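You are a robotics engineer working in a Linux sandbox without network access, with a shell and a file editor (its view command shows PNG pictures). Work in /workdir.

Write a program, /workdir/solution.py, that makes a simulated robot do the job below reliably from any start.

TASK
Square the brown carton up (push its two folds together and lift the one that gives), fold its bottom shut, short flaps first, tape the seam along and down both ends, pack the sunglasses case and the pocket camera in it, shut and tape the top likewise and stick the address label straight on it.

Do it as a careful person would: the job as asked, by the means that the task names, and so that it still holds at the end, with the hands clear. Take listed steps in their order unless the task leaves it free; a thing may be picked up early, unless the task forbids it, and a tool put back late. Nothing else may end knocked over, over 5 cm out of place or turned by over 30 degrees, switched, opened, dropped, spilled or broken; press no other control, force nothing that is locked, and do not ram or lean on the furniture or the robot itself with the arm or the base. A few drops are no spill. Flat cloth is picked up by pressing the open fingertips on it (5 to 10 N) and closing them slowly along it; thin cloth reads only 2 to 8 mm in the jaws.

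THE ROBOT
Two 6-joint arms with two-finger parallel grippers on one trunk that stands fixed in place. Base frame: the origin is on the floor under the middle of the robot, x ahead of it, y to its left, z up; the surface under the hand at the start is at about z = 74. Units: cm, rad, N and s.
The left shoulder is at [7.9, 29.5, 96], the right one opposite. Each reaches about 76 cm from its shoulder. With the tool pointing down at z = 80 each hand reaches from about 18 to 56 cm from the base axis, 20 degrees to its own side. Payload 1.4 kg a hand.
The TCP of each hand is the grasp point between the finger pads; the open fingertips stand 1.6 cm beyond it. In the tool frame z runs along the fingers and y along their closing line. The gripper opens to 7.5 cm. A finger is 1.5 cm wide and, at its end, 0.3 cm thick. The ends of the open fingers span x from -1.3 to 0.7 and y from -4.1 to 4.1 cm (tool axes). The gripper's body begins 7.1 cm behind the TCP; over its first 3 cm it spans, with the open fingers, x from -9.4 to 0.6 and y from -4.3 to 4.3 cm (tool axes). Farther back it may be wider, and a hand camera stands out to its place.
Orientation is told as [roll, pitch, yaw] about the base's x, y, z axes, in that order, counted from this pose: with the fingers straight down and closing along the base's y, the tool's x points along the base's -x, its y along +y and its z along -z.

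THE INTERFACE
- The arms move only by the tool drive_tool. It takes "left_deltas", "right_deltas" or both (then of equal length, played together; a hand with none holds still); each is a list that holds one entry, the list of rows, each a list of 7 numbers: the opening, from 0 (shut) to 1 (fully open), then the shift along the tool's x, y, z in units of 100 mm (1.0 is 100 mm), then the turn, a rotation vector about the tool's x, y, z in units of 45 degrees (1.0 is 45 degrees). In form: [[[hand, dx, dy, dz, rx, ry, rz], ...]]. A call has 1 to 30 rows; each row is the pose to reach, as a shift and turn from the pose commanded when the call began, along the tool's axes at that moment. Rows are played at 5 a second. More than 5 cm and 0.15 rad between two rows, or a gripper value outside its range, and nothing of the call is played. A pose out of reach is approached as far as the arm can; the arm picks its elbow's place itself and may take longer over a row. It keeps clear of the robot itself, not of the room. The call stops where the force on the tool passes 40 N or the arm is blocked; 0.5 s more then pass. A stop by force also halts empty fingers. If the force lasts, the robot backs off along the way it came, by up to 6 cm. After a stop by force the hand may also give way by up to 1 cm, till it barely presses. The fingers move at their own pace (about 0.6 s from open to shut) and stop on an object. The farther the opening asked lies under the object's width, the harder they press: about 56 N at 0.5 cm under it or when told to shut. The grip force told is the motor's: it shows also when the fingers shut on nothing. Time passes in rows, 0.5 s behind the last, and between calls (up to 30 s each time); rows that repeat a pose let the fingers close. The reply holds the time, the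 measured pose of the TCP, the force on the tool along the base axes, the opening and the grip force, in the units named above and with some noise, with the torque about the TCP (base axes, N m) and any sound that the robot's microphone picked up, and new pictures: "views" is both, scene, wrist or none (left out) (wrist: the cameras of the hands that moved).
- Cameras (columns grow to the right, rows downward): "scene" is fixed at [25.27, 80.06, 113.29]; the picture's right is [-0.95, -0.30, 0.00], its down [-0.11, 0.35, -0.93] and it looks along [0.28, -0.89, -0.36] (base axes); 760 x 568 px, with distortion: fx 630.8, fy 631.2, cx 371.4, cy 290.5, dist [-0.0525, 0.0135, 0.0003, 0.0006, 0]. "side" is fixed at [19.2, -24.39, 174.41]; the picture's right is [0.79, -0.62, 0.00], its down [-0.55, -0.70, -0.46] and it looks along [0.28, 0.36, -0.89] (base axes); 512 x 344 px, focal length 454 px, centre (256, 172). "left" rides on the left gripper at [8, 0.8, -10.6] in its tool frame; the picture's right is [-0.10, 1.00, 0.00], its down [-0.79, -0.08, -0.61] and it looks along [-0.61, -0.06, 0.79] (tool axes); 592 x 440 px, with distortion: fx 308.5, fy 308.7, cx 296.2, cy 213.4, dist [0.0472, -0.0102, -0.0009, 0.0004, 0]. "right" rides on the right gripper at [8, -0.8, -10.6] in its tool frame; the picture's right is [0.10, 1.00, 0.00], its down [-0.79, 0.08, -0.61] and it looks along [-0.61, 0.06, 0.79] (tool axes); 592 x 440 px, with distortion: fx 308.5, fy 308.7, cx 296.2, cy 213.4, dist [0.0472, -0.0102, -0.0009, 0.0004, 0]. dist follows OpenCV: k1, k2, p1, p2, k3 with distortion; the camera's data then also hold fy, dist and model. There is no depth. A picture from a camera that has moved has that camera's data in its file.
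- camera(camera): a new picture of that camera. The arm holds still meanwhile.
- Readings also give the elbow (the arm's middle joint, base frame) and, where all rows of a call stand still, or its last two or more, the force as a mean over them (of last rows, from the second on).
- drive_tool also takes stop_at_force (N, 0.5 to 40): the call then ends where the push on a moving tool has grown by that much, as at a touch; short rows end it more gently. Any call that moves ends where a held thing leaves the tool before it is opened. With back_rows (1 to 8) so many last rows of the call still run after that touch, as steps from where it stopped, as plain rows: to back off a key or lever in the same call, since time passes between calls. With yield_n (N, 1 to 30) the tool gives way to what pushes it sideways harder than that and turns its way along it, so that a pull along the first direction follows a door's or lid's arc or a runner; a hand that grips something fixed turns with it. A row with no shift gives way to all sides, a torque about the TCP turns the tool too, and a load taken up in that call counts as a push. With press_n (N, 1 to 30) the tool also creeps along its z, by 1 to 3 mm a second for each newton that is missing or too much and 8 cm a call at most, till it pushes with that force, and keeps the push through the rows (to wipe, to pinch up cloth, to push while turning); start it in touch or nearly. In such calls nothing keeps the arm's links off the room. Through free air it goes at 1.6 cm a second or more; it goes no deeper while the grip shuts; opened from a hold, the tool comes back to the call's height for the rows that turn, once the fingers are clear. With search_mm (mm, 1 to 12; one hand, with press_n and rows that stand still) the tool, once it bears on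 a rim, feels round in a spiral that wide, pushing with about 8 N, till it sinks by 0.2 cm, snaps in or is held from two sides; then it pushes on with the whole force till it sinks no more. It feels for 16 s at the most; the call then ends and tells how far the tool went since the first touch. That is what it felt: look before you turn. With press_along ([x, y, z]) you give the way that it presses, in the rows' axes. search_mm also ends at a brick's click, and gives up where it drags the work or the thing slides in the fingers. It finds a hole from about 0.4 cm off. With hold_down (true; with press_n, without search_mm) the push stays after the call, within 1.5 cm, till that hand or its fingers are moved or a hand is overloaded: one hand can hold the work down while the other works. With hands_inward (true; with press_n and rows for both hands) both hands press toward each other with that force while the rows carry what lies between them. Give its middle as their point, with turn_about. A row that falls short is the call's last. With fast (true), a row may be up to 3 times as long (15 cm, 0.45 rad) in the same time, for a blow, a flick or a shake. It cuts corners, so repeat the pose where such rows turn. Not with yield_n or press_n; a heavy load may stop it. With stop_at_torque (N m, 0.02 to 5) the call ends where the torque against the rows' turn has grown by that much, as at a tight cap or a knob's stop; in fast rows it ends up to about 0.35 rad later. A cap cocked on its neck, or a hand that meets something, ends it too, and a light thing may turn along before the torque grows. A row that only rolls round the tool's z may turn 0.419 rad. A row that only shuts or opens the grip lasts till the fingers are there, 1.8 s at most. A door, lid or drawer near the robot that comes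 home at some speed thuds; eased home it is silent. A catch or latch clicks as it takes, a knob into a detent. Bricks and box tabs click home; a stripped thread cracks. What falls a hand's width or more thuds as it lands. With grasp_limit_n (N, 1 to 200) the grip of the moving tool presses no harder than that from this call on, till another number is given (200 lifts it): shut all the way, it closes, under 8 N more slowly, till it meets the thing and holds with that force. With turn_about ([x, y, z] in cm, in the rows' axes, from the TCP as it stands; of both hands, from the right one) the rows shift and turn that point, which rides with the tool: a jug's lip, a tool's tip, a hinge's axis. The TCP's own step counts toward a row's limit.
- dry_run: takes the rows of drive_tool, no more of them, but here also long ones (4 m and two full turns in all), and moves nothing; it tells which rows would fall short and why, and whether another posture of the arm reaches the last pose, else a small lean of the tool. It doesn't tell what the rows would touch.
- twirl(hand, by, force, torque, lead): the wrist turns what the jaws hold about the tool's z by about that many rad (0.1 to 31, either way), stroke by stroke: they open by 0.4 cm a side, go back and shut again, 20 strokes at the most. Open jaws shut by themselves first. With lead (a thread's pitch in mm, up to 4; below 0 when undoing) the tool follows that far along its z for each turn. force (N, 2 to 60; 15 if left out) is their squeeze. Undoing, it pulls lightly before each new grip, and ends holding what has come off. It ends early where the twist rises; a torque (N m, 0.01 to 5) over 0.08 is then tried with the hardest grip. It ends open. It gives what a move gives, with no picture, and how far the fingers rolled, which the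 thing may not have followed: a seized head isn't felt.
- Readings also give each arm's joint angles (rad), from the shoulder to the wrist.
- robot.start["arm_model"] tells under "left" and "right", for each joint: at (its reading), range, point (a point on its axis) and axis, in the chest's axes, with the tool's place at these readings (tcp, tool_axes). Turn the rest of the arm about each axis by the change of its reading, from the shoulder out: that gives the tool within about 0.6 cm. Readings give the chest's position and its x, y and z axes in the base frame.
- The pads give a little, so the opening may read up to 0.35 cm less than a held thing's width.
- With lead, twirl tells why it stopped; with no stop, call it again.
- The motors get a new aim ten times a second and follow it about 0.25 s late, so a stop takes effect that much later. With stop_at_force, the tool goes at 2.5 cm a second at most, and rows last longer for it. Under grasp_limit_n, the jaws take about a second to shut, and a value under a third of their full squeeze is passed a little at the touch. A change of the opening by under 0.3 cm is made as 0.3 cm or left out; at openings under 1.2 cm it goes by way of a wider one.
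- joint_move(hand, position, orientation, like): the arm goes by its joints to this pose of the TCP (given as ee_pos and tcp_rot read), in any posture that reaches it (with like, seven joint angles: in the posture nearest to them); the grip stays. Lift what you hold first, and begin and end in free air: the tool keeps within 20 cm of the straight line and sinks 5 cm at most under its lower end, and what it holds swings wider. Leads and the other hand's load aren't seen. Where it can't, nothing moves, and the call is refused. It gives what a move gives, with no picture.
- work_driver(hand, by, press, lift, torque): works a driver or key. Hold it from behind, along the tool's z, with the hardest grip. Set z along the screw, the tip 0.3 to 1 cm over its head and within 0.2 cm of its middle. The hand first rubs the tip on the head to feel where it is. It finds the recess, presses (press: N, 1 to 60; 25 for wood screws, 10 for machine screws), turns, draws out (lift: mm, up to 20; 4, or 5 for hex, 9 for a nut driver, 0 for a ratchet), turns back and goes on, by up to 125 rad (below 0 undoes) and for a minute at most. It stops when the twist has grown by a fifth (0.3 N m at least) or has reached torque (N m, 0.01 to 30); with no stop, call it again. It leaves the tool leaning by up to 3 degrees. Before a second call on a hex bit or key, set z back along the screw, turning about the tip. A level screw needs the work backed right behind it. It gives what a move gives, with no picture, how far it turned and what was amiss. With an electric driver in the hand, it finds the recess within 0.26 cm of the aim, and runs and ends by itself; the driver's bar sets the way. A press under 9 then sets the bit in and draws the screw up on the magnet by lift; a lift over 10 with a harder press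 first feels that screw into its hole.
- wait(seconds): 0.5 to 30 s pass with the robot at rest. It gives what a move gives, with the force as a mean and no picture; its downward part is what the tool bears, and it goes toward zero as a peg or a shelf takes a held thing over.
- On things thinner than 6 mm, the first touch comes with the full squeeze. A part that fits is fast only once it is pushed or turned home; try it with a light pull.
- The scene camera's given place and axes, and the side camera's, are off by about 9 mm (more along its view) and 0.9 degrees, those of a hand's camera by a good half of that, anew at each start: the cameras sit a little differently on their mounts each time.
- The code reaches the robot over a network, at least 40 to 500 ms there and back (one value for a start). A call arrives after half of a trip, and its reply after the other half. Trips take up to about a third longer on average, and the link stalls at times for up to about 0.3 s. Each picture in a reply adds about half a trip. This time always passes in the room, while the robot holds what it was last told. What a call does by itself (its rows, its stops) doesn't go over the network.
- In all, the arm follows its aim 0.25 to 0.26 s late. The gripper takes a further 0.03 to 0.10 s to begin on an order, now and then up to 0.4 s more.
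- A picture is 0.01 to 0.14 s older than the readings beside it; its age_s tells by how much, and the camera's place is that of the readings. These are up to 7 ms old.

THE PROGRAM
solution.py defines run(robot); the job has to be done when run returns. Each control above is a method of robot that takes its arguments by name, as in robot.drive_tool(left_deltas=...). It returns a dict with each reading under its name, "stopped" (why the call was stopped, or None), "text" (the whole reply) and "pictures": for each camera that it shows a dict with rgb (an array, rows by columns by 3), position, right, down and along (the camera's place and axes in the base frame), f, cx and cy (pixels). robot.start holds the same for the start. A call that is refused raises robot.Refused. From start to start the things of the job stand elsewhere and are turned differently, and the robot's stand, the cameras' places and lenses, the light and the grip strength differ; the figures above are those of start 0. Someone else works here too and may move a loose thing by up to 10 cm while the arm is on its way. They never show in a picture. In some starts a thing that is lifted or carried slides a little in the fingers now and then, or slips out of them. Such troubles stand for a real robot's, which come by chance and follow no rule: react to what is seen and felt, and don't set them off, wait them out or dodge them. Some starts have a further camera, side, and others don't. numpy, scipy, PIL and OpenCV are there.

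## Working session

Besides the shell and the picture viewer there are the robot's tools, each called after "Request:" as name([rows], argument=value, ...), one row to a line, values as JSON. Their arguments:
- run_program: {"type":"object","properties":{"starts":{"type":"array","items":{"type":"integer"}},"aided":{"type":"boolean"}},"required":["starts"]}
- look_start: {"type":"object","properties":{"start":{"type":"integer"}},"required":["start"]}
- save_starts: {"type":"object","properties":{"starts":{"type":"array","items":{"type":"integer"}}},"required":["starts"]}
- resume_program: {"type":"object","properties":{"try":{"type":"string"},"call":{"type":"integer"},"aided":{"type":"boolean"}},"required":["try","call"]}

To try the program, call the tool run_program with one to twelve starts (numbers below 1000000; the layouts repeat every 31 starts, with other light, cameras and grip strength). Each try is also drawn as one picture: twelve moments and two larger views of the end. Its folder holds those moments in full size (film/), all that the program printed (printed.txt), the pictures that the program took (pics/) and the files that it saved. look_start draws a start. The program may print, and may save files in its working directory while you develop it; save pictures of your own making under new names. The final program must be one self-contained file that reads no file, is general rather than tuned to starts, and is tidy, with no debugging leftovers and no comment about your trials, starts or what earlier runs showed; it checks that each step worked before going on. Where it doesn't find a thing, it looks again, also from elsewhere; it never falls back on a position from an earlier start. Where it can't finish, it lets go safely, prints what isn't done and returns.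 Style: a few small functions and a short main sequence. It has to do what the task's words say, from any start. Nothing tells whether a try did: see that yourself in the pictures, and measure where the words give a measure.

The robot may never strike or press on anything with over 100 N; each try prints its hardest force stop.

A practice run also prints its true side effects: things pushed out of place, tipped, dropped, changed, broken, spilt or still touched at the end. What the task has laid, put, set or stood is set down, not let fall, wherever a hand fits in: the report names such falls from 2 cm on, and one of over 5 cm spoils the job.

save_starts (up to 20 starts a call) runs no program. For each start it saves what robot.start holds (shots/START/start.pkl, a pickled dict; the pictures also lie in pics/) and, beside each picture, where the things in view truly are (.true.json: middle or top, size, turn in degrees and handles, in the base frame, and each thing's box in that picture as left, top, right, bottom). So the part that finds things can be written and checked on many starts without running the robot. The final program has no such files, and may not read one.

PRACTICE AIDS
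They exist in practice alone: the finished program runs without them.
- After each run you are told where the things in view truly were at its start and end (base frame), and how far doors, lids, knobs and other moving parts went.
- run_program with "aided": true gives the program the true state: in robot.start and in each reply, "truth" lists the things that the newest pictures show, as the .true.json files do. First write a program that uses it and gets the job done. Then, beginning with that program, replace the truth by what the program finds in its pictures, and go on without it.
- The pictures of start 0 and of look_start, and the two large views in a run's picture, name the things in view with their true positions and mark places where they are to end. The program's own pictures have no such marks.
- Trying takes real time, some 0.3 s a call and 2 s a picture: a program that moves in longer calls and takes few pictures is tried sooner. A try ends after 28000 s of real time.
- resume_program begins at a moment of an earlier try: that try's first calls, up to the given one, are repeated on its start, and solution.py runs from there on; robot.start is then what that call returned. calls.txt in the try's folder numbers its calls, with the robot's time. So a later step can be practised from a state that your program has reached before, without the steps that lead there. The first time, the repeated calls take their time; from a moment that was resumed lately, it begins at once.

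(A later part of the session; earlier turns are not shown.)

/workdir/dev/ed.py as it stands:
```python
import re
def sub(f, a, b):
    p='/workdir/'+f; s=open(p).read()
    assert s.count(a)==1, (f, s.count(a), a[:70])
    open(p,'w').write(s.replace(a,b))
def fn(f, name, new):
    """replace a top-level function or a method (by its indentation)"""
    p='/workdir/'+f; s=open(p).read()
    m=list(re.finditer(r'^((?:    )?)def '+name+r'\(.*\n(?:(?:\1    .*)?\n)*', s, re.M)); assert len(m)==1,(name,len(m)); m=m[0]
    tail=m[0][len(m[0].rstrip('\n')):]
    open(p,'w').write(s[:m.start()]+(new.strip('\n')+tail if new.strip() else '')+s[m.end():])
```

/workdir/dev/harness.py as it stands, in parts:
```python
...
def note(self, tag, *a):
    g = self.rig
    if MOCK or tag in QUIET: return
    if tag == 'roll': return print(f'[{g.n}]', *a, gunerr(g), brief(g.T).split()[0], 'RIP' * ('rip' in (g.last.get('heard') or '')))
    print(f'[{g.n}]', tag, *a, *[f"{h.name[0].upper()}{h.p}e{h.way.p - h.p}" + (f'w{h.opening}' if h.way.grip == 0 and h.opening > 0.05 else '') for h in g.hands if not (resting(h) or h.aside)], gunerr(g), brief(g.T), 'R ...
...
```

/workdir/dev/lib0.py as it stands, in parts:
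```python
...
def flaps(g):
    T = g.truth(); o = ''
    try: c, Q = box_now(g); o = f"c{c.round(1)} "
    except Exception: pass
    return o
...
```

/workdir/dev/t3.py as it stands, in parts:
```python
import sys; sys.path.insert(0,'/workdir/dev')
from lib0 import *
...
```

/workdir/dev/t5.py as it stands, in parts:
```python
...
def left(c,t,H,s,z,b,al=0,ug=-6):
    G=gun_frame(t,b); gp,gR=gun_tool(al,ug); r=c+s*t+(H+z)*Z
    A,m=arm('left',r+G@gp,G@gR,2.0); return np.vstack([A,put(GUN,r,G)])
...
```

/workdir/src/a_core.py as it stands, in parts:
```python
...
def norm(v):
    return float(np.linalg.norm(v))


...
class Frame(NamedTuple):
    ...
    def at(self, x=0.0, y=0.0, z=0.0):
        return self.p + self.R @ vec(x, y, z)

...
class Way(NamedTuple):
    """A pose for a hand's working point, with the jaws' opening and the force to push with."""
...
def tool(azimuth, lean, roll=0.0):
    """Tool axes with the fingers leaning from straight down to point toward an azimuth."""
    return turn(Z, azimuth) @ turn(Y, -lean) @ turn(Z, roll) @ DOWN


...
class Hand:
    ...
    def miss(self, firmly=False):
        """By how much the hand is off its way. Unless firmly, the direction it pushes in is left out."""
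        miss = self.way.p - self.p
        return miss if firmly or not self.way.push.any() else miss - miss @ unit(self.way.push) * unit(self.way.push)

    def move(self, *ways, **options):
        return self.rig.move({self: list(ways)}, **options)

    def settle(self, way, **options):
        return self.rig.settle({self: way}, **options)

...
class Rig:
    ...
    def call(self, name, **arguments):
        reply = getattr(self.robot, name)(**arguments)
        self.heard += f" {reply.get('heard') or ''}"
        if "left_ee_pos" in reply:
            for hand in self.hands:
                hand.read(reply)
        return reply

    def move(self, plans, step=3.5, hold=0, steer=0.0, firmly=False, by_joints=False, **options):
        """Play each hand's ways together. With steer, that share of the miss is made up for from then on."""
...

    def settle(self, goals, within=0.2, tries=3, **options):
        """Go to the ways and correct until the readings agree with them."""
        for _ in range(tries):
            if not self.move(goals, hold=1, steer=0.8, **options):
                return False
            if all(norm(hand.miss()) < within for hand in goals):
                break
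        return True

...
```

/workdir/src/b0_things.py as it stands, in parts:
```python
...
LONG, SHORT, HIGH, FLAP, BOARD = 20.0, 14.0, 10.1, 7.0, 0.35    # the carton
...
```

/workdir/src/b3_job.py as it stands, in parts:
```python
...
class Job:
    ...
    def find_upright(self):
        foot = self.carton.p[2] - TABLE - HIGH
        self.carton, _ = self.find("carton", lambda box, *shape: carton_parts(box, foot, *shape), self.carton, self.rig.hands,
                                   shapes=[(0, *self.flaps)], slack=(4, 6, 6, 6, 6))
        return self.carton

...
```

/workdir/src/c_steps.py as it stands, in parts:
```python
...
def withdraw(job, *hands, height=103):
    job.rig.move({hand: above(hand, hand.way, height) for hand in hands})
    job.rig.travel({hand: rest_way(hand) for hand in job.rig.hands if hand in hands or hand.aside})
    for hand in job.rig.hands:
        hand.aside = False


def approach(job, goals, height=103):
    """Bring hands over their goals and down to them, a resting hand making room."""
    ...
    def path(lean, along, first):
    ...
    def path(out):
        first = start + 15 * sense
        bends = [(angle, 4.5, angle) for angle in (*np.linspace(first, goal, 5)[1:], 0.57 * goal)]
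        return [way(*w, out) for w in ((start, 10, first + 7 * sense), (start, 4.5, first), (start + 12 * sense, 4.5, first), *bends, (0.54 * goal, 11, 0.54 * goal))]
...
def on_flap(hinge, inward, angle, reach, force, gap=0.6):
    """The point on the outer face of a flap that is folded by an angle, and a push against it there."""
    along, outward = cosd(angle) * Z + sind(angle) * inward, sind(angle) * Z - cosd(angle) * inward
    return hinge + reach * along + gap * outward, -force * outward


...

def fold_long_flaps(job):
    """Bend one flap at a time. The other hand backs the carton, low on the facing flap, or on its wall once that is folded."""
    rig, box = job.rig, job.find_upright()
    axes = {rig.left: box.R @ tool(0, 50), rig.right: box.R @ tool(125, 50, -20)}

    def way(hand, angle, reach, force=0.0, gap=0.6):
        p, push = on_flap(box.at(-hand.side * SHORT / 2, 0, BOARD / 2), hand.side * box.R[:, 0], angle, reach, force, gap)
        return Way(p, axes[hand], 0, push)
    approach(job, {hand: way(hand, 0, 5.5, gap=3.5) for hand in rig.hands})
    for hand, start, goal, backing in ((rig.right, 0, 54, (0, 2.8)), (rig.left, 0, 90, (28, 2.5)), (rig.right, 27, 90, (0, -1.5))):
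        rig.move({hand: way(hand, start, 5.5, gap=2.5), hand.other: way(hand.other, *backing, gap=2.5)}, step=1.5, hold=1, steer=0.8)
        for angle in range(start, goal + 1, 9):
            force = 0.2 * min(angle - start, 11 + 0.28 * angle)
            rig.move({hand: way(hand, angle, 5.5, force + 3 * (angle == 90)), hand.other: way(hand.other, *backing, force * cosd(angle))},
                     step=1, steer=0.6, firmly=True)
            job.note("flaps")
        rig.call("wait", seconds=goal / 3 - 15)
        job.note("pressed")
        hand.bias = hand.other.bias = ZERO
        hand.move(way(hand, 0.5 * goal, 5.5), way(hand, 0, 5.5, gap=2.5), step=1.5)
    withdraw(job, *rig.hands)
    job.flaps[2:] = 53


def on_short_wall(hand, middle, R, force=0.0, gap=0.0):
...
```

Request:
run_program(starts=[29,14,4], aided=true)

```text
start 29: the program ran to its end; ended at 523 s after 285 calls; force stops 0; side effects: parcel gun is still touched; parcel back bottom is still touched; picture: runs/066_start29/film.png
truly, at the start (base frame, cm): brown carton middle [38.1, 20.6, 74.2], turned -58.0 degrees; sunglasses case middle [37.4, -23.5, 77.1], turned -75.0 degrees; brown carton inside top [34.3, 18.3, 81.3], turned -58.0 degrees; pocket camera middle [29.4, -25.6, 76.9], turned -75.0 degrees; address label middle [48.8, -20.5, 82.7], turned -75.0 degrees; brown carton left bottom flap middle [29.5, 18.9, 74.8], turned to 0.0 degrees (shut 90.0, open 0.0); brown carton front bottom flap middle [30.7, 16.1, 74.2], turned to 0.0 degrees (shut 90.0, open 0.0); lost property board middle [41.8, -22.4, 74.6], turned -75.0 degrees; brown carton back bottom flap middle [38.1, 4.2, 75.1], turned to 0.0 degrees (shut 90.0, open 0.0); brown carton right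 bottom flap middle [40.0, 1.8, 74.4], turned to -0.0 degrees (shut 90.0, open 0.0); brown carton left wall middle [36.5, 23.2, 74.8], turned to 2.0 degrees (shut 90.0, open 0.0); label feeder middle [51.4, -19.9, 78.9], turned -75.0 degrees; brown carton back wall middle [45.4, 8.7, 75.1], turned to 178.0 degrees (shut 90.0, open 0.0); brown carton right wall middle [47.0, 6.1, 74.4], turned to 2.0 degrees (shut 90.0, open 0.0); brown carton left top flap middle [43.5, 27.5, 74.8], turned to 0.0 degrees (shut 90.0, open 0.0); brown carton front top flap middle [45.4, 25.1, 74.2], turned to 0.0 degrees (shut 90.0, open 0.0)
truly, at the end (base frame, cm): brown carton middle [37.1, 6.1, 86.1], turned -133.0 degrees; sunglasses case middle [37.4, -23.5, 77.1], turned -75.0 degrees; brown carton inside top [42.4, 1.2, 90.6], turned -133.0 degrees; pocket camera middle [29.4, -25.6, 76.9], turned -75.0 degrees; address label middle [48.9, -20.5, 82.7], turned -75.0 degrees; brown carton right bottom flap middle [37.8, -4.0, 90.2], turned to 99.9 degrees (shut 90.0, open 0.0); brown carton right wall middle [35.3, -6.5, 86.1], turned to 87.7 degrees (shut 90.0, open 0.0); blue tape gun middle [56.2, 20.3, 101.6], turned -132.0 degrees; brown carton back bottom flap middle [44.7, -1.6, 91.1], turned to 90.7 degrees (shut 90.0, open 0.0); brown carton front bottom flap middle [37.2, 6.0, 94.8], turned to 1.4 degrees (shut 90.0, open 0.0); brown carton back wall middle [47.3, -4.0, 86.0], turned to 92.3 degrees (shut 90.0, open 0.0); brown carton right top flap middle [35.3, -6.4, 77.8], turned to 1.2 degrees (shut 90.0, open 0.0); brown carton left bottom flap middle [46.6, 6.0, 90.6], turned to 93.2 degrees (shut 90.0, open 0.0); brown carton front top flap middle [37.0,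 6.2, 77.5], turned to -2.6 degrees (shut 90.0, open 0.0); brown carton back top flap middle [46.8, -3.5, 77.5], turned to 11.0 degrees (shut 90.0, open 0.0); brown carton left wall middle [49.1, 8.5, 86.1], turned to 87.7 degrees (shut 90.0, open 0.0)
truly, parts that move: brown carton left bottom flap turns from 90 (shut) to 0 (open) degrees: 0 at the start, 0 to 147.1 on the way, 93.2 at the end; brown carton front bottom flap turns from 90 (shut) to 0 (open) degrees: 0 at the start, 0 to 10.3 on the way, 1.4 at the end; brown carton back bottom flap turns from 90 (shut) to 0 (open) degrees: 0 at the start, -13.2 to 90.7 on the way, 90.7 at the end; brown carton right bottom flap turns from 90 (shut) to 0 (open) degrees: -0 at the start, -0 to 148.3 on the way, 99.9 at the end; brown carton left wall turns from 90 (shut) to 0 (open) degrees: 2 at the start, 2 to 135 on the way, 87.7 at the end; brown carton back wall turns from 90 (shut) to 0 (open) degrees: 178 at the start, 45 to 178 on the way, 92.3 at the end; brown carton right wall turns from 90 (shut) to 0 (open) degrees: 2 at the start, 2 to 135 on the way, 87.7 at the end; brown carton left top flap turns from 90 (shut) to 0 (open) degrees: 0 at the start, 0 to 4.8 on the way, 1.1 at the end

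start 14: the program ran to its end; ended at 740 s after 395 calls; force stops 1, the hardest at 40 N; side effects: none; picture: runs/066_start14/film.png
truly, at the start (base frame, cm): brown carton middle [51.9, 15.9, 74.2], turned -91.0 degrees; sunglasses case middle [50.3, -18.1, 77.1], turned -93.0 degrees; brown carton inside top [47.4, 16.0, 81.3], turned -91.0 degrees; pocket camera middle [42.0, -17.7, 76.9], turned -93.0 degrees; address label middle [62.1, -18.6, 82.7], turned -93.0 degrees; brown carton front bottom flap middle [43.2, 16.0, 74.2], turned to 0.0 degrees (shut 90.0, open 0.0); brown carton left bottom flap middle [43.7, 19.0, 74.8], turned to 0.0 degrees (shut 90.0, open 0.0); brown carton back bottom flap middle [43.1, 2.0, 75.1], turned to 0.0 degrees (shut 90.0, open 0.0); brown carton right bottom flap middle [43.4, -1.0, 74.4], turned to -0.0 degrees (shut 90.0, open 0.0); brown carton left wall middle [51.9, 18.9, 74.8], turned to 2.0 degrees (shut 90.0, open 0.0); brown carton back wall middle [51.7, 1.9, 75.1], turned to 178.0 degrees (shut 90.0, open 0.0); brown carton right wall middle [51.7, -1.1, 74.4], turned to 2.0 degrees (shut 90.0, open 0.0); brown carton left top flap middle [60.2, 18.8, 74.8], turned to 0.0 degrees (shut 90.0, open 0.0); blue tape gun middle [48.8, 36.2, 78.1], turned -3.0 degrees; brown carton front top flap middle [60.5, 15.8, 74.2], turned to 0.0 degrees (shut 90.0, open 0.0); brown carton back top flap middle [60.3, 1.8, 75.1], turned to 0.0 degrees (shut 90.0, open 0.0)
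truly, at the end (base frame, cm): brown carton middle [48.5, 6.6, 86.0], turned -90.0 degrees; sunglasses case middle [50.3, -18.1, 77.1], turned -93.0 degrees; brown carton inside top [44.7, 6.6, 78.5], turned -90.0 degrees; pocket camera middle [42.0, -17.8, 76.9], turned -93.0 degrees; address label middle [62.1, -18.7, 82.7], turned -93.0 degrees; brown carton left top flap middle [38.0, 16.4, 89.3], turned to 0.9 degrees (shut 90.0, open 0.0); brown carton front top flap middle [44.0, 6.6, 93.4], turned to 0.1 degrees (shut 90.0, open 0.0); brown carton back top flap middle [31.8, 5.9, 85.9], turned to 0.9 degrees (shut 90.0, open 0.0); brown carton right top flap middle [38.2, -3.9, 89.3], turned to 1.4 degrees (shut 90.0, open 0.0); brown carton left wall middle [42.3, 16.4, 82.2], turned to 87.5 degrees (shut 90.0, open 0.0); brown carton back wall middle [36.3, 5.9, 78.5], turned to 92.5 degrees (shut 90.0, open 0.0); brown carton left bottom flap middle [45.0, 12.9, 78.2], turned to 87.1 degrees (shut 90.0, open 0.0); brown carton right wall middle [42.5, -3.9, 82.3], turned to 87.5 degrees (shut 90.0, open 0.0); brown carton right bottom flap middle [44.8, -0.3, 78.1], turned to 88.8 degrees (shut 90.0, open 0.0); brown carton back bottom flap middle [42.5, 6.0, 74.2], turned to 58.3 degrees (shut 90.0, open 0.0); brown carton front bottom flap middle [53.1, 6.6, 78.7], turned to -1.4 degrees (shut 90.0, open 0.0)
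truly, parts that move: brown carton front bottom flap turns from 90 (shut) to 0 (open) degrees: 0 at the start, -10.5 to 11.1 on the way, -1.4 at the end; brown carton left bottom flap turns from 90 (shut) to 0 (open) degrees: 0 at the start, 0 to 147.5 on the way, 87.1 at the end; brown carton back bottom flap turns from 90 (shut) to 0 (open) degrees: 0 at the start, -14.8 to 90.8 on the way, 58.3 at the end; brown carton right bottom flap turns from 90 (shut) to 0 (open) degrees: -0 at the start, -0 to 146.9 on the way, 88.8 at the end; brown carton left wall turns from 90 (shut) to 0 (open) degrees: 2 at the start, 2 to 135 on the way, 87.5 at the end; brown carton back wall turns from 90 (shut) to 0 (open) degrees: 178 at the start, 45 to 178 on the way, 92.5 at the end; brown carton right wall turns from 90 (shut) to 0 (open) degrees: 2 at the start, 2 to 135 on the way, 87.5 at the end; brown carton left top flap turns from 90 (shut) to 0 (open) degrees: 0 at the start, 0 to 1.1 on the way, 0.9 at the end

start 4: the program ran to its end; ended at 729 s after 366 calls; force stops 0; side effects: parcel gun is still touched; parcel right is still touched; picture: runs/066_start4/film.png
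truly, at the start (base frame, cm): brown carton middle [48.3, 29.8, 74.2], turned -84.0 degrees; sunglasses case middle [47.9, -11.4, 77.1], turned -92.0 degrees; brown carton inside top [43.9, 29.4, 81.3], turned -84.0 degrees; pocket camera middle [39.6, -11.0, 76.9], turned -92.0 degrees; address label middle [59.7, -11.9, 82.7], turned -92.0 degrees; brown carton front bottom flap middle [39.7, 28.9, 74.2], turned to 0.0 degrees (shut 90.0, open 0.0); brown carton left bottom flap middle [39.8, 32.0, 74.8], turned to 0.0 degrees (shut 90.0, open 0.0); brown carton back bottom flap middle [41.2, 15.0, 75.1], turned to 0.0 degrees (shut 90.0, open 0.0); brown carton left wall middle [48.0, 32.8, 74.8], turned to 2.0 degrees (shut 90.0, open 0.0); brown carton back wall middle [49.8, 15.9, 75.1], turned to 178.0 degrees (shut 90.0, open 0.0); brown carton right wall middle [50.1, 12.9, 74.4], turned to 2.0 degrees (shut 90.0, open 0.0); brown carton left top flap middle [56.2, 33.7, 74.8], turned to 0.0 degrees (shut 90.0, open 0.0); brown carton front top flap middle [56.9, 30.8, 74.2], turned to 0.0 degrees (shut 90.0, open 0.0); brown carton back top flap middle [58.4, 16.8, 75.1], turned to 0.0 degrees (shut 90.0, open 0.0); brown carton right top flap middle [58.3, 13.8, 74.4], turned to -0.0 degrees (shut 90.0, open 0.0); blue tape gun middle [51.6, 52.3, 78.1], turned -3.0 degrees
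truly, at the end (base frame, cm): brown carton middle [25.9, 6.9, 84.3], turned -157.0 degrees; sunglasses case middle [47.9, -11.4, 77.1], turned -92.0 degrees; brown carton inside top [27.6, 0.7, 89.9], turned -157.0 degrees; pocket camera middle [39.9, -12.5, 76.9], turned -85.0 degrees; address label middle [59.7, -11.9, 82.7], turned -92.0 degrees; brown carton left top flap middle [39.1, 3.3, 79.2], turned to 3.5 degrees (shut 90.0, open 0.0); brown carton left wall middle [37.5, 4.1, 87.2], turned to 87.2 degrees (shut 90.0, open 0.0); blue tape gun middle [58.2, 24.2, 98.3], turned -147.0 degrees; brown carton left bottom flap middle [33.1, 3.3, 91.1], turned to 89.3 degrees (shut 90.0, open 0.0); brown carton back top flap middle [32.4, -7.3, 78.2], turned to 1.2 degrees (shut 90.0, open 0.0); brown carton back wall middle [30.6, -6.5, 86.6], turned to 92.8 degrees (shut 90.0, open 0.0); lost property board middle [52.4, -11.6, 74.6], turned -92.0 degrees; brown carton back bottom flap middle [27.9, -3.3, 93.1], turned to 53.1 degrees (shut 90.0, open 0.0); brown carton front top flap middle [26.7, 8.4, 76.5], turned to -43.8 degrees (shut 90.0, open 0.0); brown carton front bottom flap middle [24.1, 7.6, 92.7], turned to 0.8 degrees (shut 90.0, open 0.0); label feeder middle [62.3, -12.0, 78.9], turned -92.0 degrees
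truly, parts that move: brown carton front bottom flap turns from 90 (shut) to 0 (open) degrees: 0 at the start, -9.3 to 14.3 on the way, 0.8 at the end; brown carton left bottom flap turns from 90 (shut) to 0 (open) degrees: 0 at the start, 0 to 145.5 on the way, 89.3 at the end; brown carton back bottom flap turns from 90 (shut) to 0 (open) degrees: 0 at the start, -13.6 to 90.4 on the way, 53.1 at the end; brown carton left wall turns from 90 (shut) to 0 (open) degrees: 2 at the start, 2 to 114.9 on the way, 87.2 at the end; brown carton back wall turns from 90 (shut) to 0 (open) degrees: 178 at the start, 65.1 to 178 on the way, 92.8 at the end; brown carton right wall turns from 90 (shut) to 0 (open) degrees: 2 at the start, 2 to 114.9 on the way, 89.4 at the end; brown carton left top flap turns from 90 (shut) to 0 (open) degrees: 0 at the start, -5.5 to 15.2 on the way, 3.5 at the end; brown carton front top flap turns from 90 (shut) to 0 (open) degrees: 0 at the start, -82.5 to 1.3 on the way, -43.8 at the end
```

```bash
cd /workdir; dev/o 150 066_start29 | awk '/== drag_to/{f=1} f' | head -36
```

```text
[186] == drag_to C[33.4,5.7,86.1]y-131t90 btf=1 lbf=89 ltf=1 lw=88
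[189] seen carton [38.4 -0. ] -42 [-1. 89. 87. 4. -1.] q56 err[-0. -0.2]-1
[192] seen carton [38.4 0.1] -42 [-2. 86. 86. 3. -1.] q56 err[0.1 -0.1]-1
[197] flaps L[32.5 5.3 93.6]e[0.3 -0.2 0.5] R[44.2 -5. 96.8]e[-0.1 0. 0. ] C[33.4,5.7,86.1]y-131t90 btf=1 lbf=89 ltf=1 lw=88
[198] flaps L[32.8 5.2 94. ]e[-0. -0. 0.1] R[43.6 -4.6 96.9]e[-0.2 0.2 -0.1] C[33.6,5.6,86.1]y-131t90 bbf=5 btf=1 fbf=2 lbf=89 ltf=1 lw=88
[199] flaps L[32.9 5.2 94.1]e[-0.1 0. -0. ] R[43.3 -4.1 96.8]e[-0.5 0.2 -0.1] C[33.5,5.7,86.1]y-130t90 bbf=10 btf=1 fbf=4 ftf=1 lbf=89 ltf=1 lw=88
[200] flaps L[32.8 5.2 94. ]e[0. 0. 0.] R[43. -3.6 96.7]e[-0.8 0.4 -0.2] C[33.4,5.7,86.1]y-130t90 bbf=13 btf=1 fbf=5 ftf=2 lbf=89 ltf=1 lw=88
[201] flaps L[32.8 5.3 94. ]e[0. -0.1 0.1] R[42.2 -2.8 96.4]e[-0.6 0.1 -0.3] C[33.4,5.8,86.1]y-130t90 bbf=24 fbf=6 ftf=3 lbf=89 ltf=1 lw=89
[202] flaps L[32.7 5.3 94. ]e[0.1 -0.1 0.1] R[41.2 -2.1 95.6]e[-0.2 -0.2 -0.1] C[33.3,5.8,86.1]y-130t90 bbf=40 fbf=6 ftf=3 lbf=89 ltf=1 lw=89
[203] flaps L[32.7 5.2 94. ]e[0.1 -0. 0. ] R[40.6 -1.5 94.9]e[0. -0.3 0.1] C[33.3,5.8,86.1]y-130t90 bbf=51 fbf=6 ftf=3 lbf=89 ltf=1 lw=89
[204] pressed L[32.7 5.2 94. ]e[0.1 -0.1 0. ] R[40.4 -1.7 94.7]e[0.2 -0.2 0.3] C[33.3,5.8,86.1]y-130t90 bbf=53 fbf=6 ftf=2 lbf=89 ltf=1 lw=88
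[207] flaps L[32.6 5.2 96.9]e[0.2 -0.1 -0.1] R[43.4 -4.2 94. ]e[-0.2 0. -0.2] C[34.0,5.6,86.1]y-131t90 bbf=28 btf=1 fbf=1 ftf=1 lbf=89 ltf=1 lw=87
[208] flaps L[33.2 4.8 96.6]e[0.3 -0.2 0.2] R[43.2 -4.1 93.9]e[-0. -0. -0.1] C[33.9,5.7,86.2]y-131t90 bbf=29 btf=1 fbf=4 ftf=1 lbf=89 ltf=1 lw=87
[209] flaps L[33.9 4.2 96.5]e[0.2 -0.1 0.2] R[43.2 -4.1 93.8]e[-0. -0. -0.] C[34.0,5.5,86.5]y-131t91 bbf=35 btf=1 fbf=10 ftf=1 lbf=89 ltf=1 lw=87
[210] flaps L[34.2 3.9 95.8]e[0.5 -0.4 0.7] R[43.5 -4.3 93.7]e[-0.3 0.2 0.1] C[34.3,5.3,86.9]y-131t93 bbf=40 btf=1 fbf=10 ftf=1 lbf=89 ltf=1 lw=87
[211] flaps L[34.4 3.8 94.9]e[0.9 -0.8 1.2] R[43.7 -4.5 93.6]e[-0.6 0.4 0.1] C[34.6,5.0,87.1]y-131t94 bbf=42 btf=2 fbf=10 ftf=1 lbf=89 ltf=1 lw=87
[212] flaps L[34.7 3.5 94.3]e[1.1 -1.1 1.3] R[44.1 -4.8 93.6]e[-0.9 0.7 0.2] C[35.0,4.7,87.3]y-131t95 bbf=44 btf=4 fbf=10 ftf=1 lbf=89 ltf=1 lw=87
[213] flaps L[35.3 2.9 93.6]e[1. -0.9 1.4] R[44.1 -4.2 94.4]e[-1. 0. -0.6] C[36.0,3.5,86.1]y-129t90 bbf=49 btf=1 fbf=6 ftf=1 lbf=89 ltf=1 lw=87
[214] flaps L[35.3 2.9 92.3]e[1.4 -1.2 2. ] R[44.1 -4.2 94.2]e[-0.9 0. -0.4] C[36.1,3.4,86.1]y-129t90 bbf=52 btf=2 fbf=6 ftf=1 lbf=89 ltf=1 lw=87
[215] flaps L[35.5 2.7 91.6]e[1.5 -1.2 1.9] R[44.1 -4.3 94.2]e[-1. 0.2 -0.5] C[36.5,3.2,86.1]y-131t90 bbf=55 btf=3 fbf=8 lbf=89 ltf=1 lw=88 rtf=1
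[216] flaps L[35.5 2.6 91.1]e[1.7 -1.4 1.7] R[44.1 -4.3 94.2]e[-0.9 0.1 -0.5] C[36.6,3.2,86.1]y-131t90 bbf=56 btf=3 fbf=10 lbf=89 ltf=1 lw=88 rtf=1
[217] flaps L[35.5 2.6 90.9]e[1.9 -1.5 0.9] R[44.1 -4.3 94.1]e[-0.9 0.1 -0.4] C[36.6,3.2,86.1]y-131t90 bbf=57 btf=3 fbf=9 lbf=89 ltf=1 lw=88 rtf=1
[218] pressed L[35.5 2.6 90.9]e[1.8 -1.5 1. ] R[44.1 -4.3 94.1]e[-0.9 0.1 -0.3] C[36.6,3.2,86.1]y-131t90 bbf=57 btf=3 fbf=9 ftf=-1 lbf=89 ltf=1 lw=88 
[221] flaps L[32.5 5.3 89.5]e[0.3 -0.2 0.3] R[42.5 -3.3 96.4]e[-0.3 0. 0. ] C[34.2,5.0,86.1]y-130t90 bbf=33 fbf=2 ftf=2 lbf=89 ltf=1 lw=87 rtf=1
[222] flaps L[32.9 4.9 90. ]e[-0.1 0.2 -0.2] R[41.6 -2.8 96. ]e[-0. 0.1 0.1] C[33.8,5.3,86.1]y-130t90 bbf=39 fbf=1 ftf=2 lbf=89 ltf=1 lw=87 rtf=1
[223] flaps L[33. 4.9 90. ]e[-0.2 0.2 -0.2] R[40.9 -2.3 95.3]e[0.2 0. 0.3] C[33.8,5.3,86.1]y-131t90 bbf=49 fbf=1 ftf=2 lbf=89 ltf=1 lw=87 rtf=1
[224] flaps L[33. 5. 90.]e[-0.2 0.2 -0.2] R[40.5 -2. 94.7]e[0.1 0.1 0.3] C[33.8,5.3,86.1]y-131t90 bbf=57 fbf=1 ftf=2 lbf=89 ltf=1 lw=87 rtf=1
[225] flaps L[32.9 5.1 89.8]e[-0.1 0.1 -0. ] R[40.1 -1.7 94.1]e[0.1 0.2 0.2] C[33.7,5.3,86.1]y-131t90 bbf=63 fbf=1 ftf=2 lbf=89 ltf=1 lw=87 rtf=1
[226] flaps L[32.9 5.1 89.8]e[-0.1 0.1 -0. ] R[39.9 -1.5 93.4]e[0. 0.3 0.1] C[33.7,5.4,86.1]y-131t90 bbf=70 fbf=1 ftf=3 lbf=89 ltf=1 lw=87 rtf=1
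[227] flaps L[32.9 5.2 89.8]e[-0.1 -0. -0.1] R[39.7 -1.3 92.6]e[-0. 0.3 0.1] C[33.7,5.4,86.1]y-131t90 bbf=79 fbf=1 ftf=3 lbf=89 ltf=1 lw=87 rtf=1
[228] flaps L[32.5 5.5 89.3]e[0.3 -0.3 0.5] R[39.5 -1.3 91.4]e[0.1 0.4 0.4] C[33.7,5.4,86.1]y-131t90 fbf=1 ftf=3 ltf=1 lw=87 rtf=1
[229] pressed L[32.5 5.5 89.3]e[0.3 -0.3 0.5] R[39.5 -1.3 91.4]e[0.1 0.4 0.4] C[33.7,5.4,86.1]y-131t90 fbf=1 ftf=3 ltf=1 lw=87 rtf=1
[232] == fold_long_flaps C[33.8,5.5,86.1]y-131t90 bbf=53 fbf=1 ftf=2 lbf=89 ltf=1 lw=88 rtf=1
[235] seen tape gun [42.8 43.5] 0 q65 err[0.3 0.4]0
[240] gun gripped L[37.1 41.8 75.8]e[0. 0. -0.1]w2.18 C[33.8,5.5,86.1]y-131t90 bbf=53 fbf=1 ftf=2 lbf=89 ltf=1 lw=88 rtf=1
[246] gun released L[32.9 51. 82. ]e[0.2 0. 0.7] C[33.8,5.5,86.1]y-131t90 bbf=53 fbf=1 ftf=2 lbf=89 ltf=1 lw=88 rtf=1
```

```bash
cd /workdir && python3 - <<'EOF'
import sys; sys.path.insert(0,'/workdir/dev')
from ed import *
A='src/a_core.py'; C='src/c_steps.py'; J='src/b3_job.py'
sub(A,'''    def settle(self, goals, within=0.2, tries=3, **options):''','''    def settle(self, goals, within=0.2, tries=3, firmly=False, **options):''')
sub(A,'''hold=1, steer=0.8, **options):
                return False
            if all(norm(hand.miss()) <''','''hold=1, steer=0.8, firmly=firmly, **options):
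                return False
            if all(norm(hand.miss(firmly)) <''')
fn(C,'fold_long_flaps','''
def fold_long_flaps(job):
    rig, box = job.rig, job.find_upright()
    axes = {rig.left: box.R @ tool(0, 50), rig.right: box.R @ tool(125, 50, -20)}

    def ways(angle, reach, force, gap=0.6):
        plans = {}
        for hand in rig.hands:
            hinge = box.at(-hand.side * SHORT / 2, hand.side * np.interp(angle, (68, 92), (0, 1.5)), BOARD / 2)
            p, push = on_flap(hinge, hand.side * box.R[:, 0], angle, reach, force, gap)
            plans[hand] = Way(p, axes[hand], 0, push)
        return plans
    approach(job, ways(0, 5.5, 0, 3.5))
    for angle in range(0, 85, 7):
        rig.settle(ways(angle, 5.5, 0.28 * min(angle, 11 + 0.28 * angle)), within=0.3, tries=4, firmly=True, step=1)
        job.note("flaps", angle, rig.left.bias, rig.right.bias)
    rig.move(ways(92, 5.5, 11), step=1)
    rig.call("wait", seconds=30)
    job.note("pressed")
    for plans in (ways(70, 5.5, 2), ways(50, 6, 0, 1), ways(40, 8, 0, 3)):
        rig.move(plans, step=1.5)
    withdraw(job, *rig.hands)
    job.flaps[2:] = 53
''')
EOF
dev/o 130 066_start14 | awk '/== drag_to/{f=1} !f' | grep -v flaps | head -50; dev/o 130 066_start4 | awk '/== drag_to/{f=1} !f' | grep -v ' flaps' | head -70
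```

```text
# 066_start14
[59] calibrated [56. 54. 71. 71. 73. 91. 76. 90. 57. 50. 89. 89. 90. 95. 88. 99. 74. 100.] [0.1 -0.2 0.3 1. 1.2 -0.4 -0.1 -0.4 0.1
[62] seen tape gun [48. 36.2] -4 q79 err[-0.8 0. ]-1
[66] seen tray [54.4 -18.7] -3 q79 err[-0.4 -0.4]0
[67] == survey C[51.9,15.9,74.2]y-91t0 lw=2
[70] seen lying carton [51.8 15.5] -1 [3.] q100 err[0. 0.]-0
[70] room -1.51 0.01 [-14. 1. 0.] 1.29 C[51.9,15.9,74.2]y-91t0 lw=2
[81] seen lying carton [37.1 16.8] 0 [4.] q75 err[-0.5 0.3]-0
[84] meet L[36.8 28.1 74.4]e[0.4 0.4 -0.1] R[36.1 -9.9 74.3]e[0.7 0.6 0.2] C[37.7,16.9,74.2]y-90t0 lw=2
[85] meet L[36.8 27.5 74.5]e[0.4 -0.1 -0.1] R[36.3 -7.8 74.4]e[0.5 -0.4 0.1] C[37.7,17.1,74.3]y-90t1 lw=2
[86] push 0 9 0.47 L[36.7 27.4 74.5]e[0.1 0.1 -0. ] R[36.5 -7.4 74.5]e[-0.1 -0.4 -0.1] C[37.8,17.2,74.3]y-90t1 lw=2
[87] push 10 14 0.83 L[36.6 27.3 74.5]e[0.2 0.2 -0. ] R[36.1 -7.2 75.7]e[0.2 -0.4 0.5] C[37.7,17.3,74.3]y-91t0 lw=6
[88] push 10 24 1.47 L[36.5 27.1 74.5]e[0.3 0.5 -0.1] R[36.1 -6.8 76. ]e[0.2 -0.8 0.2] C[37.7,17.3,74.2]y-91t0 lw=7
[89] push 20 24 1.71 L[36.5 27.1 74.5]e[0.3 0.5 -0.1] R[36.1 -6.3 78.3]e[0.2 -0.7 0.2] C[37.6,17.3,74.3]y-91t0 lw=17
[90] push 28 20 2 L[36.5 27.2 74.5]e[0.2 0.3 -0. ] R[36.2 -5.6 80.4]e[0.1 -0.6 -0.3] C[37.7,17.3,74.3]y-91t0 lw=27
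[91] push 40 13 2.68 L[36.6 27.4 74.5]e[0.2 0.1 0. ] R[36.5 -4.1 83.2]e[-0.2 -0.6 -0.7] C[37.8,17.2,74.3]y-90t1 lw=41
[92] push 52 9 4.29 L[36.7 27.5 74.4]e[0.1 0. 0. ] R[36.7 -1.5 85.7]e[-0.3 -1.2 -1.2] C[37.8,17.1,74.3]y-90t1 lw=57
[93] push 64 6 6.1 L[36.7 27. 74.5]e[0.1 -0.2 0.4] R[36.7 0.6 87.1]e[-0.3 -1.6 -1.2] C[37.8,16.5,74.4]y-90t1 lw=70
[94] push 72 5 7.23 L[36.7 24.4 74.5]e[0.1 -0.4 0.5] R[36.8 -0.4 87.6]e[-0.4 -1.7 -1.1] C[37.8,13.9,74.4]y-89t1 lw=77
[95] push 78 4 7.9 L[36.6 21.3 74.5]e[0.2 -0.7 0.4] R[36.9 -2.7 87.8]e[-0.6 -1.5 -0.9] C[37.8,10.7,74.4]y-89t1 lw=81
[96] push 84 3 8.41 L[36.6 21.3 74.5]e[0.2 -0.7 0.4] R[36.9 -2. 88. ]e[-0.5 -0.9 -0.8] C[37.7,10.6,74.4]y-89t1 lw=84
[98] crease 86 L[36.6 21. 74.8]e[0.5 0.5 -0.1] R[37.1 1.7 88.5]e[-0.2 -2.1 -2.2] C[37.8,10.6,74.2]y-88t0 lw=96
[99] crease 100 L[36.6 21. 74.8]e[0.5 0.5 -0.1] R[37.8 4.9 87.8]e[-0.9 -2.3 -1.6] C[37.9,10.5,74.2]y-88t0 lw=109
[100] crease 112 L[36.7 21.5 74.8]e[0.3 -0. -0.1] R[37.1 6.8 85.6]e[-0.2 -1.8 0. ] C[36.7,8.0,75.2]y-93t6 ltf=1 lw=135
[101] crease 122 L[36.7 22. 74.5]e[0.4 -0.5 0.2] R[37.2 7.4 85.4]e[-0.2 -0.5 -0.7] C[36.8,8.4,75.1]y-93t5 ltf=1 lw=135
[102] crease 128 L[36.7 22.2 74.5]e[0.4 -0.7 0.2] R[37.2 7.8 85.3]e[-0.2 0.2 -1.2] C[36.9,8.7,75.1]y-93t5 ltf=1 lw=135
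[104] released L[36.7 24.1 76.4]e[0.5 0.4 0.3] R[36. -6.6 84. ]e[0.9 0.6 3.1] C[36.2,5.3,74.2]y-94t0 ltf=1 lw=92
[110] seen lying carton [35.8 5.6] -5 [90.] q73 err[-0.3 0.7]-1
[110] == square_up C[36.2,5.3,74.2]y-94t0 ltf=1 lw=92
[113] at flap R[26.7 6.2 88.3]e[0.1 0.1 0.2] C[36.2,5.3,74.2]y-94t0 ltf=1 lw=92
[114] pinched R[27. 6.2 92.1]e[-0.2 0.1 -0.1]w0.29 C[34.3,5.7,75.3]y-96t8 bbf=-15 ftf=4 ltf=1
[115] upright R[44.5 3.5 96.9]e[-0.1 0. 0.2]w0.29 C[30.5,3.9,86.4]y-91t86 bbf=-4 ftf=1 ltf=1 lw=89
[120] == stand_up C[30.5,4.1,86.1]y-90t90 bbf=-1 ftf=1 ltf=1 lw=91
[123] seen carton [37.6 3.6] 0 [-1. -4. -1. -0. 0.] q83 err[0.1 -0.2]1
[127] pinched right 28 R[36.1 13. 95.8]e[0. -0.4 -0.3]w1.01 C[30.5,2.9,86.2]y-89t90 bbf=-1 ftf=1 lbf=2 ltf=1 lw=91
[128] bent R[36.2 9.7 93.8]e[-0.1 -0.1 -0.6]w0.29 C[30.7,4.0,86.3]y-90t90 bbf=-1 ftf=1 lbf=59 ltf=1
[136] seen carton [37.9 3.4] 0 [-2. 26. -2. -1. -3.] q76 err[0.1 -0.3]0
[140] pinched left 28 L[36.3 -5.9 95.4]e[0.2 0.2 0.1]w1.76 C[30.8,4.1,86.1]y-90t90 bbf=-1 ftf=1 lbf=28 ltf=1 rbf=2
[141] bent L[36.6 -2.9 93.7]e[-0.2 0.3 -0.5]w0.29 C[30.9,3.4,86.3]y-88t90 bbf=-1 ftf=1 lbf=28 ltf=1 lw=88 rbf=60
[149] seen carton [37.8 3.1] 3 [-4. 25. 30. -0. 0.] q82 err[0.1 -0.3]0
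[165] pressed L[37.3 10.3 87.3]e[0.2 -0.7 0.5] R[37.9 -3.9 87.3]e[0.2 0.6 0.5] C[30.9,3.2,86.1]y-87t90 bbf=-1 btf=2 lbf=148 ltf=1 
[173] seen carton [37.7 3.7] 3 [-0. 85. 83. -2. -3.] q75 err[-0. 0.6]-0
# 066_start4
[59] calibrated [74. 99. 66. 92. 61. 67. 55. 48. 100. 75. 98. 95. 91. 97. 89. 69. 97. 79.] [0.1 0.1 0.3 1.2 -0.7 0.5 -0.1 -0.1 0.2
[62] seen tape gun [51. 52.2] -2 q75 err[-0.6 -0.1]1
[66] seen tray [51.2 -12. ] -2 q76 err[-1.2 -0.4]-0
[67] == survey C[48.3,29.8,74.2]y-84t0 lw=2
[70] seen lying carton [46.9 29.5] 7 [3.] q99 err[0. 0.]1
[70] room -1.33 1 [-4. -1. 0.] -6.69 C[48.3,29.8,74.2]y-84t0 lw=2
[81] seen lying carton [43.6 28.3] 0 [2.] q100 err[0.4 -0.1]-0
[84] meet L[43.3 40. 74.3]e[0.3 -0. 0.1] R[42.9 1.6 74. ]e[0.7 0.6 0.5] C[44.5,28.8,74.2]y-90t0 lw=2
[85] meet L[43.4 38.7 74.3]e[0.2 0.2 0. ] R[43. 3.7 74.1]e[0.5 -0.4 0.4] C[44.6,28.6,74.2]y-90t0 lw=2
[86] push 0 9 0.58 L[43.3 38.5 74.3]e[0.1 0.2 -0. ] R[43.1 4. 74.3]e[-0.1 -0.4 -0.2] C[44.6,28.7,74.2]y-90t0 lw=2
[87] push 10 14 0.95 L[43.3 38.4 74.3]e[0.1 0.4 -0. ] R[43. 4.3 75.2]e[0.1 -0.4 0.7] C[44.5,28.7,74.4]y-91t1 lw=2
[88] push 10 24 1.81 L[43.2 38. 74.3]e[0.1 0.7 -0. ] R[43.1 4.8 75.8]e[-0. -0.9 0.1] C[44.5,28.8,74.2]y-90t0 lw=7
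[89] push 20 24 2.02 L[43.2 38. 74.3]e[0.1 0.7 -0. ] R[43.1 5.2 77.8]e[-0.1 -0.7 0.3] C[44.6,28.8,74.2]y-90t0 lw=16
[90] push 28 20 2.3 L[43.3 38.2 74.3]e[0.1 0.5 -0. ] R[43.7 6. 80.3]e[-0.7 -0.8 -0.5] C[44.8,28.7,74.2]y-89t0 lw=27
[91] push 40 13 5.31 L[43.3 38.4 74.3]e[0.1 0.4 -0. ] R[44.5 11. 85.9]e[-1.4 -4.2 -3.7] C[45.1,28.5,74.3]y-87t1 lw=62
[92] push 1.54 3 0.05 L[43.4 38.8 74.3]e[0. -0. 0.] R[43.7 3.8 74.7]e[-0.7 -0.1 -0.6] C[44.7,28.7,74.3]y-89t0 lw=4
[98] seen lying carton [43.5 27.9] 1 [8.] q92 err[0.4 -0.1]1
[101] meet L[43. 39.6 74.3]e[0.4 0. 0.1] R[42.9 1. 74.3]e[1. 1. 1.6] C[44.5,28.4,74.2]y-90t0 lw=9
[102] meet L[43.1 38.7 74.3]e[0.3 -0.1 0.1] R[43.1 3.8 74.9]e[0.8 -0.7 1.1] C[44.5,28.6,74.2]y-89t0 lw=10
[103] push 10 14 1.18 L[42.9 38.4 74.3]e[0.1 0.3 0. ] R[43.2 4.5 75.3]e[-0.1 -0.6 -0.1] C[44.5,28.7,74.2]y-89t0 lw=11
[104] push 10 26 2.51 L[42.9 38. 74.3]e[0.2 0.7 0. ] R[44.1 5.6 77.3]e[-1. -1.7 -2.1] C[44.8,28.8,74.2]y-88t0 lw=19
[105] push 20 26 15.21 L[40.8 31.1 75.1]e[2.3 7.6 -0.8] R[42.3 13.1 83.3]e[0.8 -8.6 -5.9] C[43.1,21.2,74.8]y-86t3 btf=-3 ftf=1 ltf
[106] push 8.38 3 6.49 L[40.5 34.3 74.3]e[2.6 4.4 -0. ] R[43.3 5.9 75.8]e[-0.2 -2.1 -0.9] C[42.3,22.2,74.2]y-86t0 btf=-1 ftf=-1 lt
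[112] seen lying carton [41.3 21.9] 5 [61.] q70 err[0.4 0.1]1
[115] meet L[39.9 33.6 74.3]e[0.4 -0. 0.1] R[42.4 2. 84.1]e[0.6 0.9 1.6] C[42.3,22.2,74.2]y-86t1 btf=-1 ftf=-2 ltf=9 lw=63
[116] meet L[40.1 32.1 74.4]e[0.3 0.4 0. ] R[42.3 4.8 84.7]e[0.6 -0.9 1. ] C[42.4,21.8,74.2]y-86t0 btf=-1 fbf=1 ftf=-1 ltf=8 lw=66
[122] seen lying carton [41.1 21.5] 5 [62.] q78 err[0.4 0.2]1
[125] meet L[39.7 33.2 74.3]e[0.4 -0. 0. ] R[42.1 1.4 84. ]e[0.7 1. 1.7] C[42.1,21.6,74.2]y-86t1 btf=-1 fbf=1 ftf=-2 ltf=8 lw=62
[126] meet L[39.9 31.8 74.4]e[0.3 0.2 -0. ] R[42.2 4.4 84.7]e[0.6 -0.8 1. ] C[42.1,21.4,74.2]y-86t0 btf=-1 fbf=1 ftf=-1 ltf=8 lw=6
[127] push 64 6 9.05 L[39.5 29.8 74.5]e[0.4 1.9 -0. ] R[41.9 6.8 85.2]e[0.2 -2.1 -0.2] C[41.9,19.4,74.2]y-85t0 btf=-1 fbf=1 ltf=8 
[128] push 72 5 9.8 L[39.4 29.7 74.7]e[0.5 1.6 0.1] R[41.8 7.6 85.7]e[0.3 -1.6 -0. ] C[41.8,19.2,74.4]y-84t1 btf=-1 fbf=1 ltf=8 lw
[129] push 78 4 9.97 L[39.4 29.7 74.8]e[0.5 1.1 0.1] R[41.8 7.9 85.8]e[0.2 -1. 0.2] C[41.9,19.2,74.4]y-84t2 btf=-1 fbf=1 ltf=8 lw=
[130] push 84 3 10.04 L[39.5 30. 74.7]e[0.4 0.8 0.1] R[41.5 8.2 85.8]e[0.3 0.1 0.4] C[41.8,19.4,74.4]y-85t1 btf=-1 fbf=1 ltf=8 lw=
[132] crease 86 L[40.1 29.6 74.9]e[0.3 0.7 -0.2] R[42.1 9.8 86.6]e[0.2 -1.3 -0.3] C[42.1,19.6,74.6]y-84t3 btf=-1 fbf=1 ltf=8 lw=92
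[133] crease 100 L[40.1 29.6 74.9]e[0.3 0.7 -0.2] R[41.9 12.6 86.8]e[0.2 -1.2 -0.6] C[41.4,19.7,77.0]y-89t17 btf=-1 fbf=1 ltf=8 lw
[134] crease 112 L[40.2 30.2 74.8]e[0.2 0.1 -0.1] R[41.8 13.1 84.3]e[0. 0.8 1.3] C[41.2,20.1,75.6]y-89t8 btf=-1 fbf=1 ltf=8 lw=105
[135] crease 122 L[40.3 30.6 74.7]e[0. -0.3 -0. ] R[41.6 13.9 82.9]e[0. 1.9 1.9] C[41.2,20.5,74.2]y-89t0 btf=-1 fbf=1 ltf=9 lw=114
[136] crease 128 L[40.4 30.8 74.7]e[-0. -0.5 0. ] R[42. 14.8 83.9]e[-0.4 2. 0.1] C[41.3,20.6,74.2]y-89t0 btf=-2 fbf=1 ltf=9 lw=115
[138] released L[39.9 33. 76.4]e[0.2 0.3 0.3] R[42.8 4.1 88.4]e[0. -1.3 -1.3] C[41.3,19.9,74.2]y-88t0 btf=-1 fbf=1 ltf=9 lw=71
[144] seen lying carton [40.3 19.8] 3 [70.] q86 err[0.4 0.2]1
[144] == square_up C[41.3,19.9,74.2]y-88t0 btf=-1 fbf=1 ltf=9 lw=71
[147] at flap R[31.6 11.3 87.5]e[0.1 0.3 0.2] C[41.3,19.9,74.2]y-88t0 btf=-1 fbf=1 ltf=9 lw=71
[148] pinched R[31.9 11.4 91.5]e[-0.2 0.1 -0.3]w0.3 C[39.8,20.8,76.3]y-91t9 bbf=-14 btf=-1 fbf=1 ftf=-1 ltf=9 lw=65
[149] upright R[44.1 7.1 97.2]e[-0.2 -0.1 -0.1]w0.3 C[32.3,16.5,86.6]y-91t86 bbf=-3 btf=-1 fbf=1 ftf=-1 ltf=8 lw=65
[154] == stand_up C[31.6,16.3,86.1]y-90t90 bbf=-2 btf=-1 fbf=1 ftf=-1 ltf=8 lw=66
[157] seen carton [40.4 13.2] -20 [-5. -4. -4. -4. 0.] q54 err[3.5 0. ]-20
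[160] seen carton [37.5 13.4] -1 [-23. 1. -2. 1. 1.] q81 err[0.6 0.2]-1
[165] pinched left 36 L[36.2 22.6 95.4]e[-0. -0.1 0.1]w0.3 C[32.8,14.1,86.2]y-78t90 bbf=-2 btf=-1 fbf=-1 ftf=-1 lbf=14 ltf=8 lw=76
[166] bent L[37.8 17.2 95.3]e[-1.7 2.2 -2.1]w0.41 C[38.2,13.0,84.3]y-68t70 bbf=-2 btf=-10 fbf=-9 ftf=-82 lbf=32 ltf=8 lw=74 rtf=39
[174] seen carton [39.4 10.9] 34 [-6. 28. 0. -0. -12.] q37 err[0.6 -1.8]17
[177] seen carton [38.5 11.5] 14 [-5. 15. 1. -5. -8.] q68 err[-0.2 -1.1]-2
[182] pinched left 28 L[39.5 2.2 95.4]e[-0.2 0.2 0.1]w2.66 C[33.0,12.6,85.5]y-73t87 bbf=-2 btf=-2 fbf=-2 ftf=-41 lbf=14 ltf=8 lw=7
[183] bent L[39. 5.3 93.7]e[-0.4 0. -0.5]w0.3 C[32.6,9.5,86.0]y-68t89 bbf=-8 btf=1 fbf=-1 ftf=-41 lbf=14 ltf=7 lw=83 rbf=59 rtf=17
[191] seen carton [38.2 10.1] 32 [-3. 28. 37. -1. 3.] q41 err[0.4 -1.1]9
[194] seen carton [37.4 10.2] 20 [-1. 28. 34. -18. -10.] q66 err[-0.4 -1. ]-2
[211] pressed L[34.3 16.4 87.5]e[0.8 -0.1 0.3] R[39.3 3.5 86.8]e[0.2 0.7 1. ] C[31.5,7.1,85.6]y-60t88 bbf=-4 btf=-1 fbf=-1 ftf=-41
[216] == fold_short_flaps C[31.1,7.4,85.5]y-63t87 bbf=-4 btf=-1 fbf=-1 ftf=-41 lbf=102 ltf=4 lw=87 rbf=102 rtf=17
[219] seen carton [36.5 9.3] 32 [1. 86. 85. -2. -3.] q47 err[0.2 -0.7]5
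[222] seen carton [37. 9.9] 27 [-3. 85. 86. -1. -8.] q55 err[0.7 -0.1]0
[225] seen carton [37.1 10.3] 25 [-1. 90. 86. 3. -16.] q80 err[0.8 0.3]-2
```

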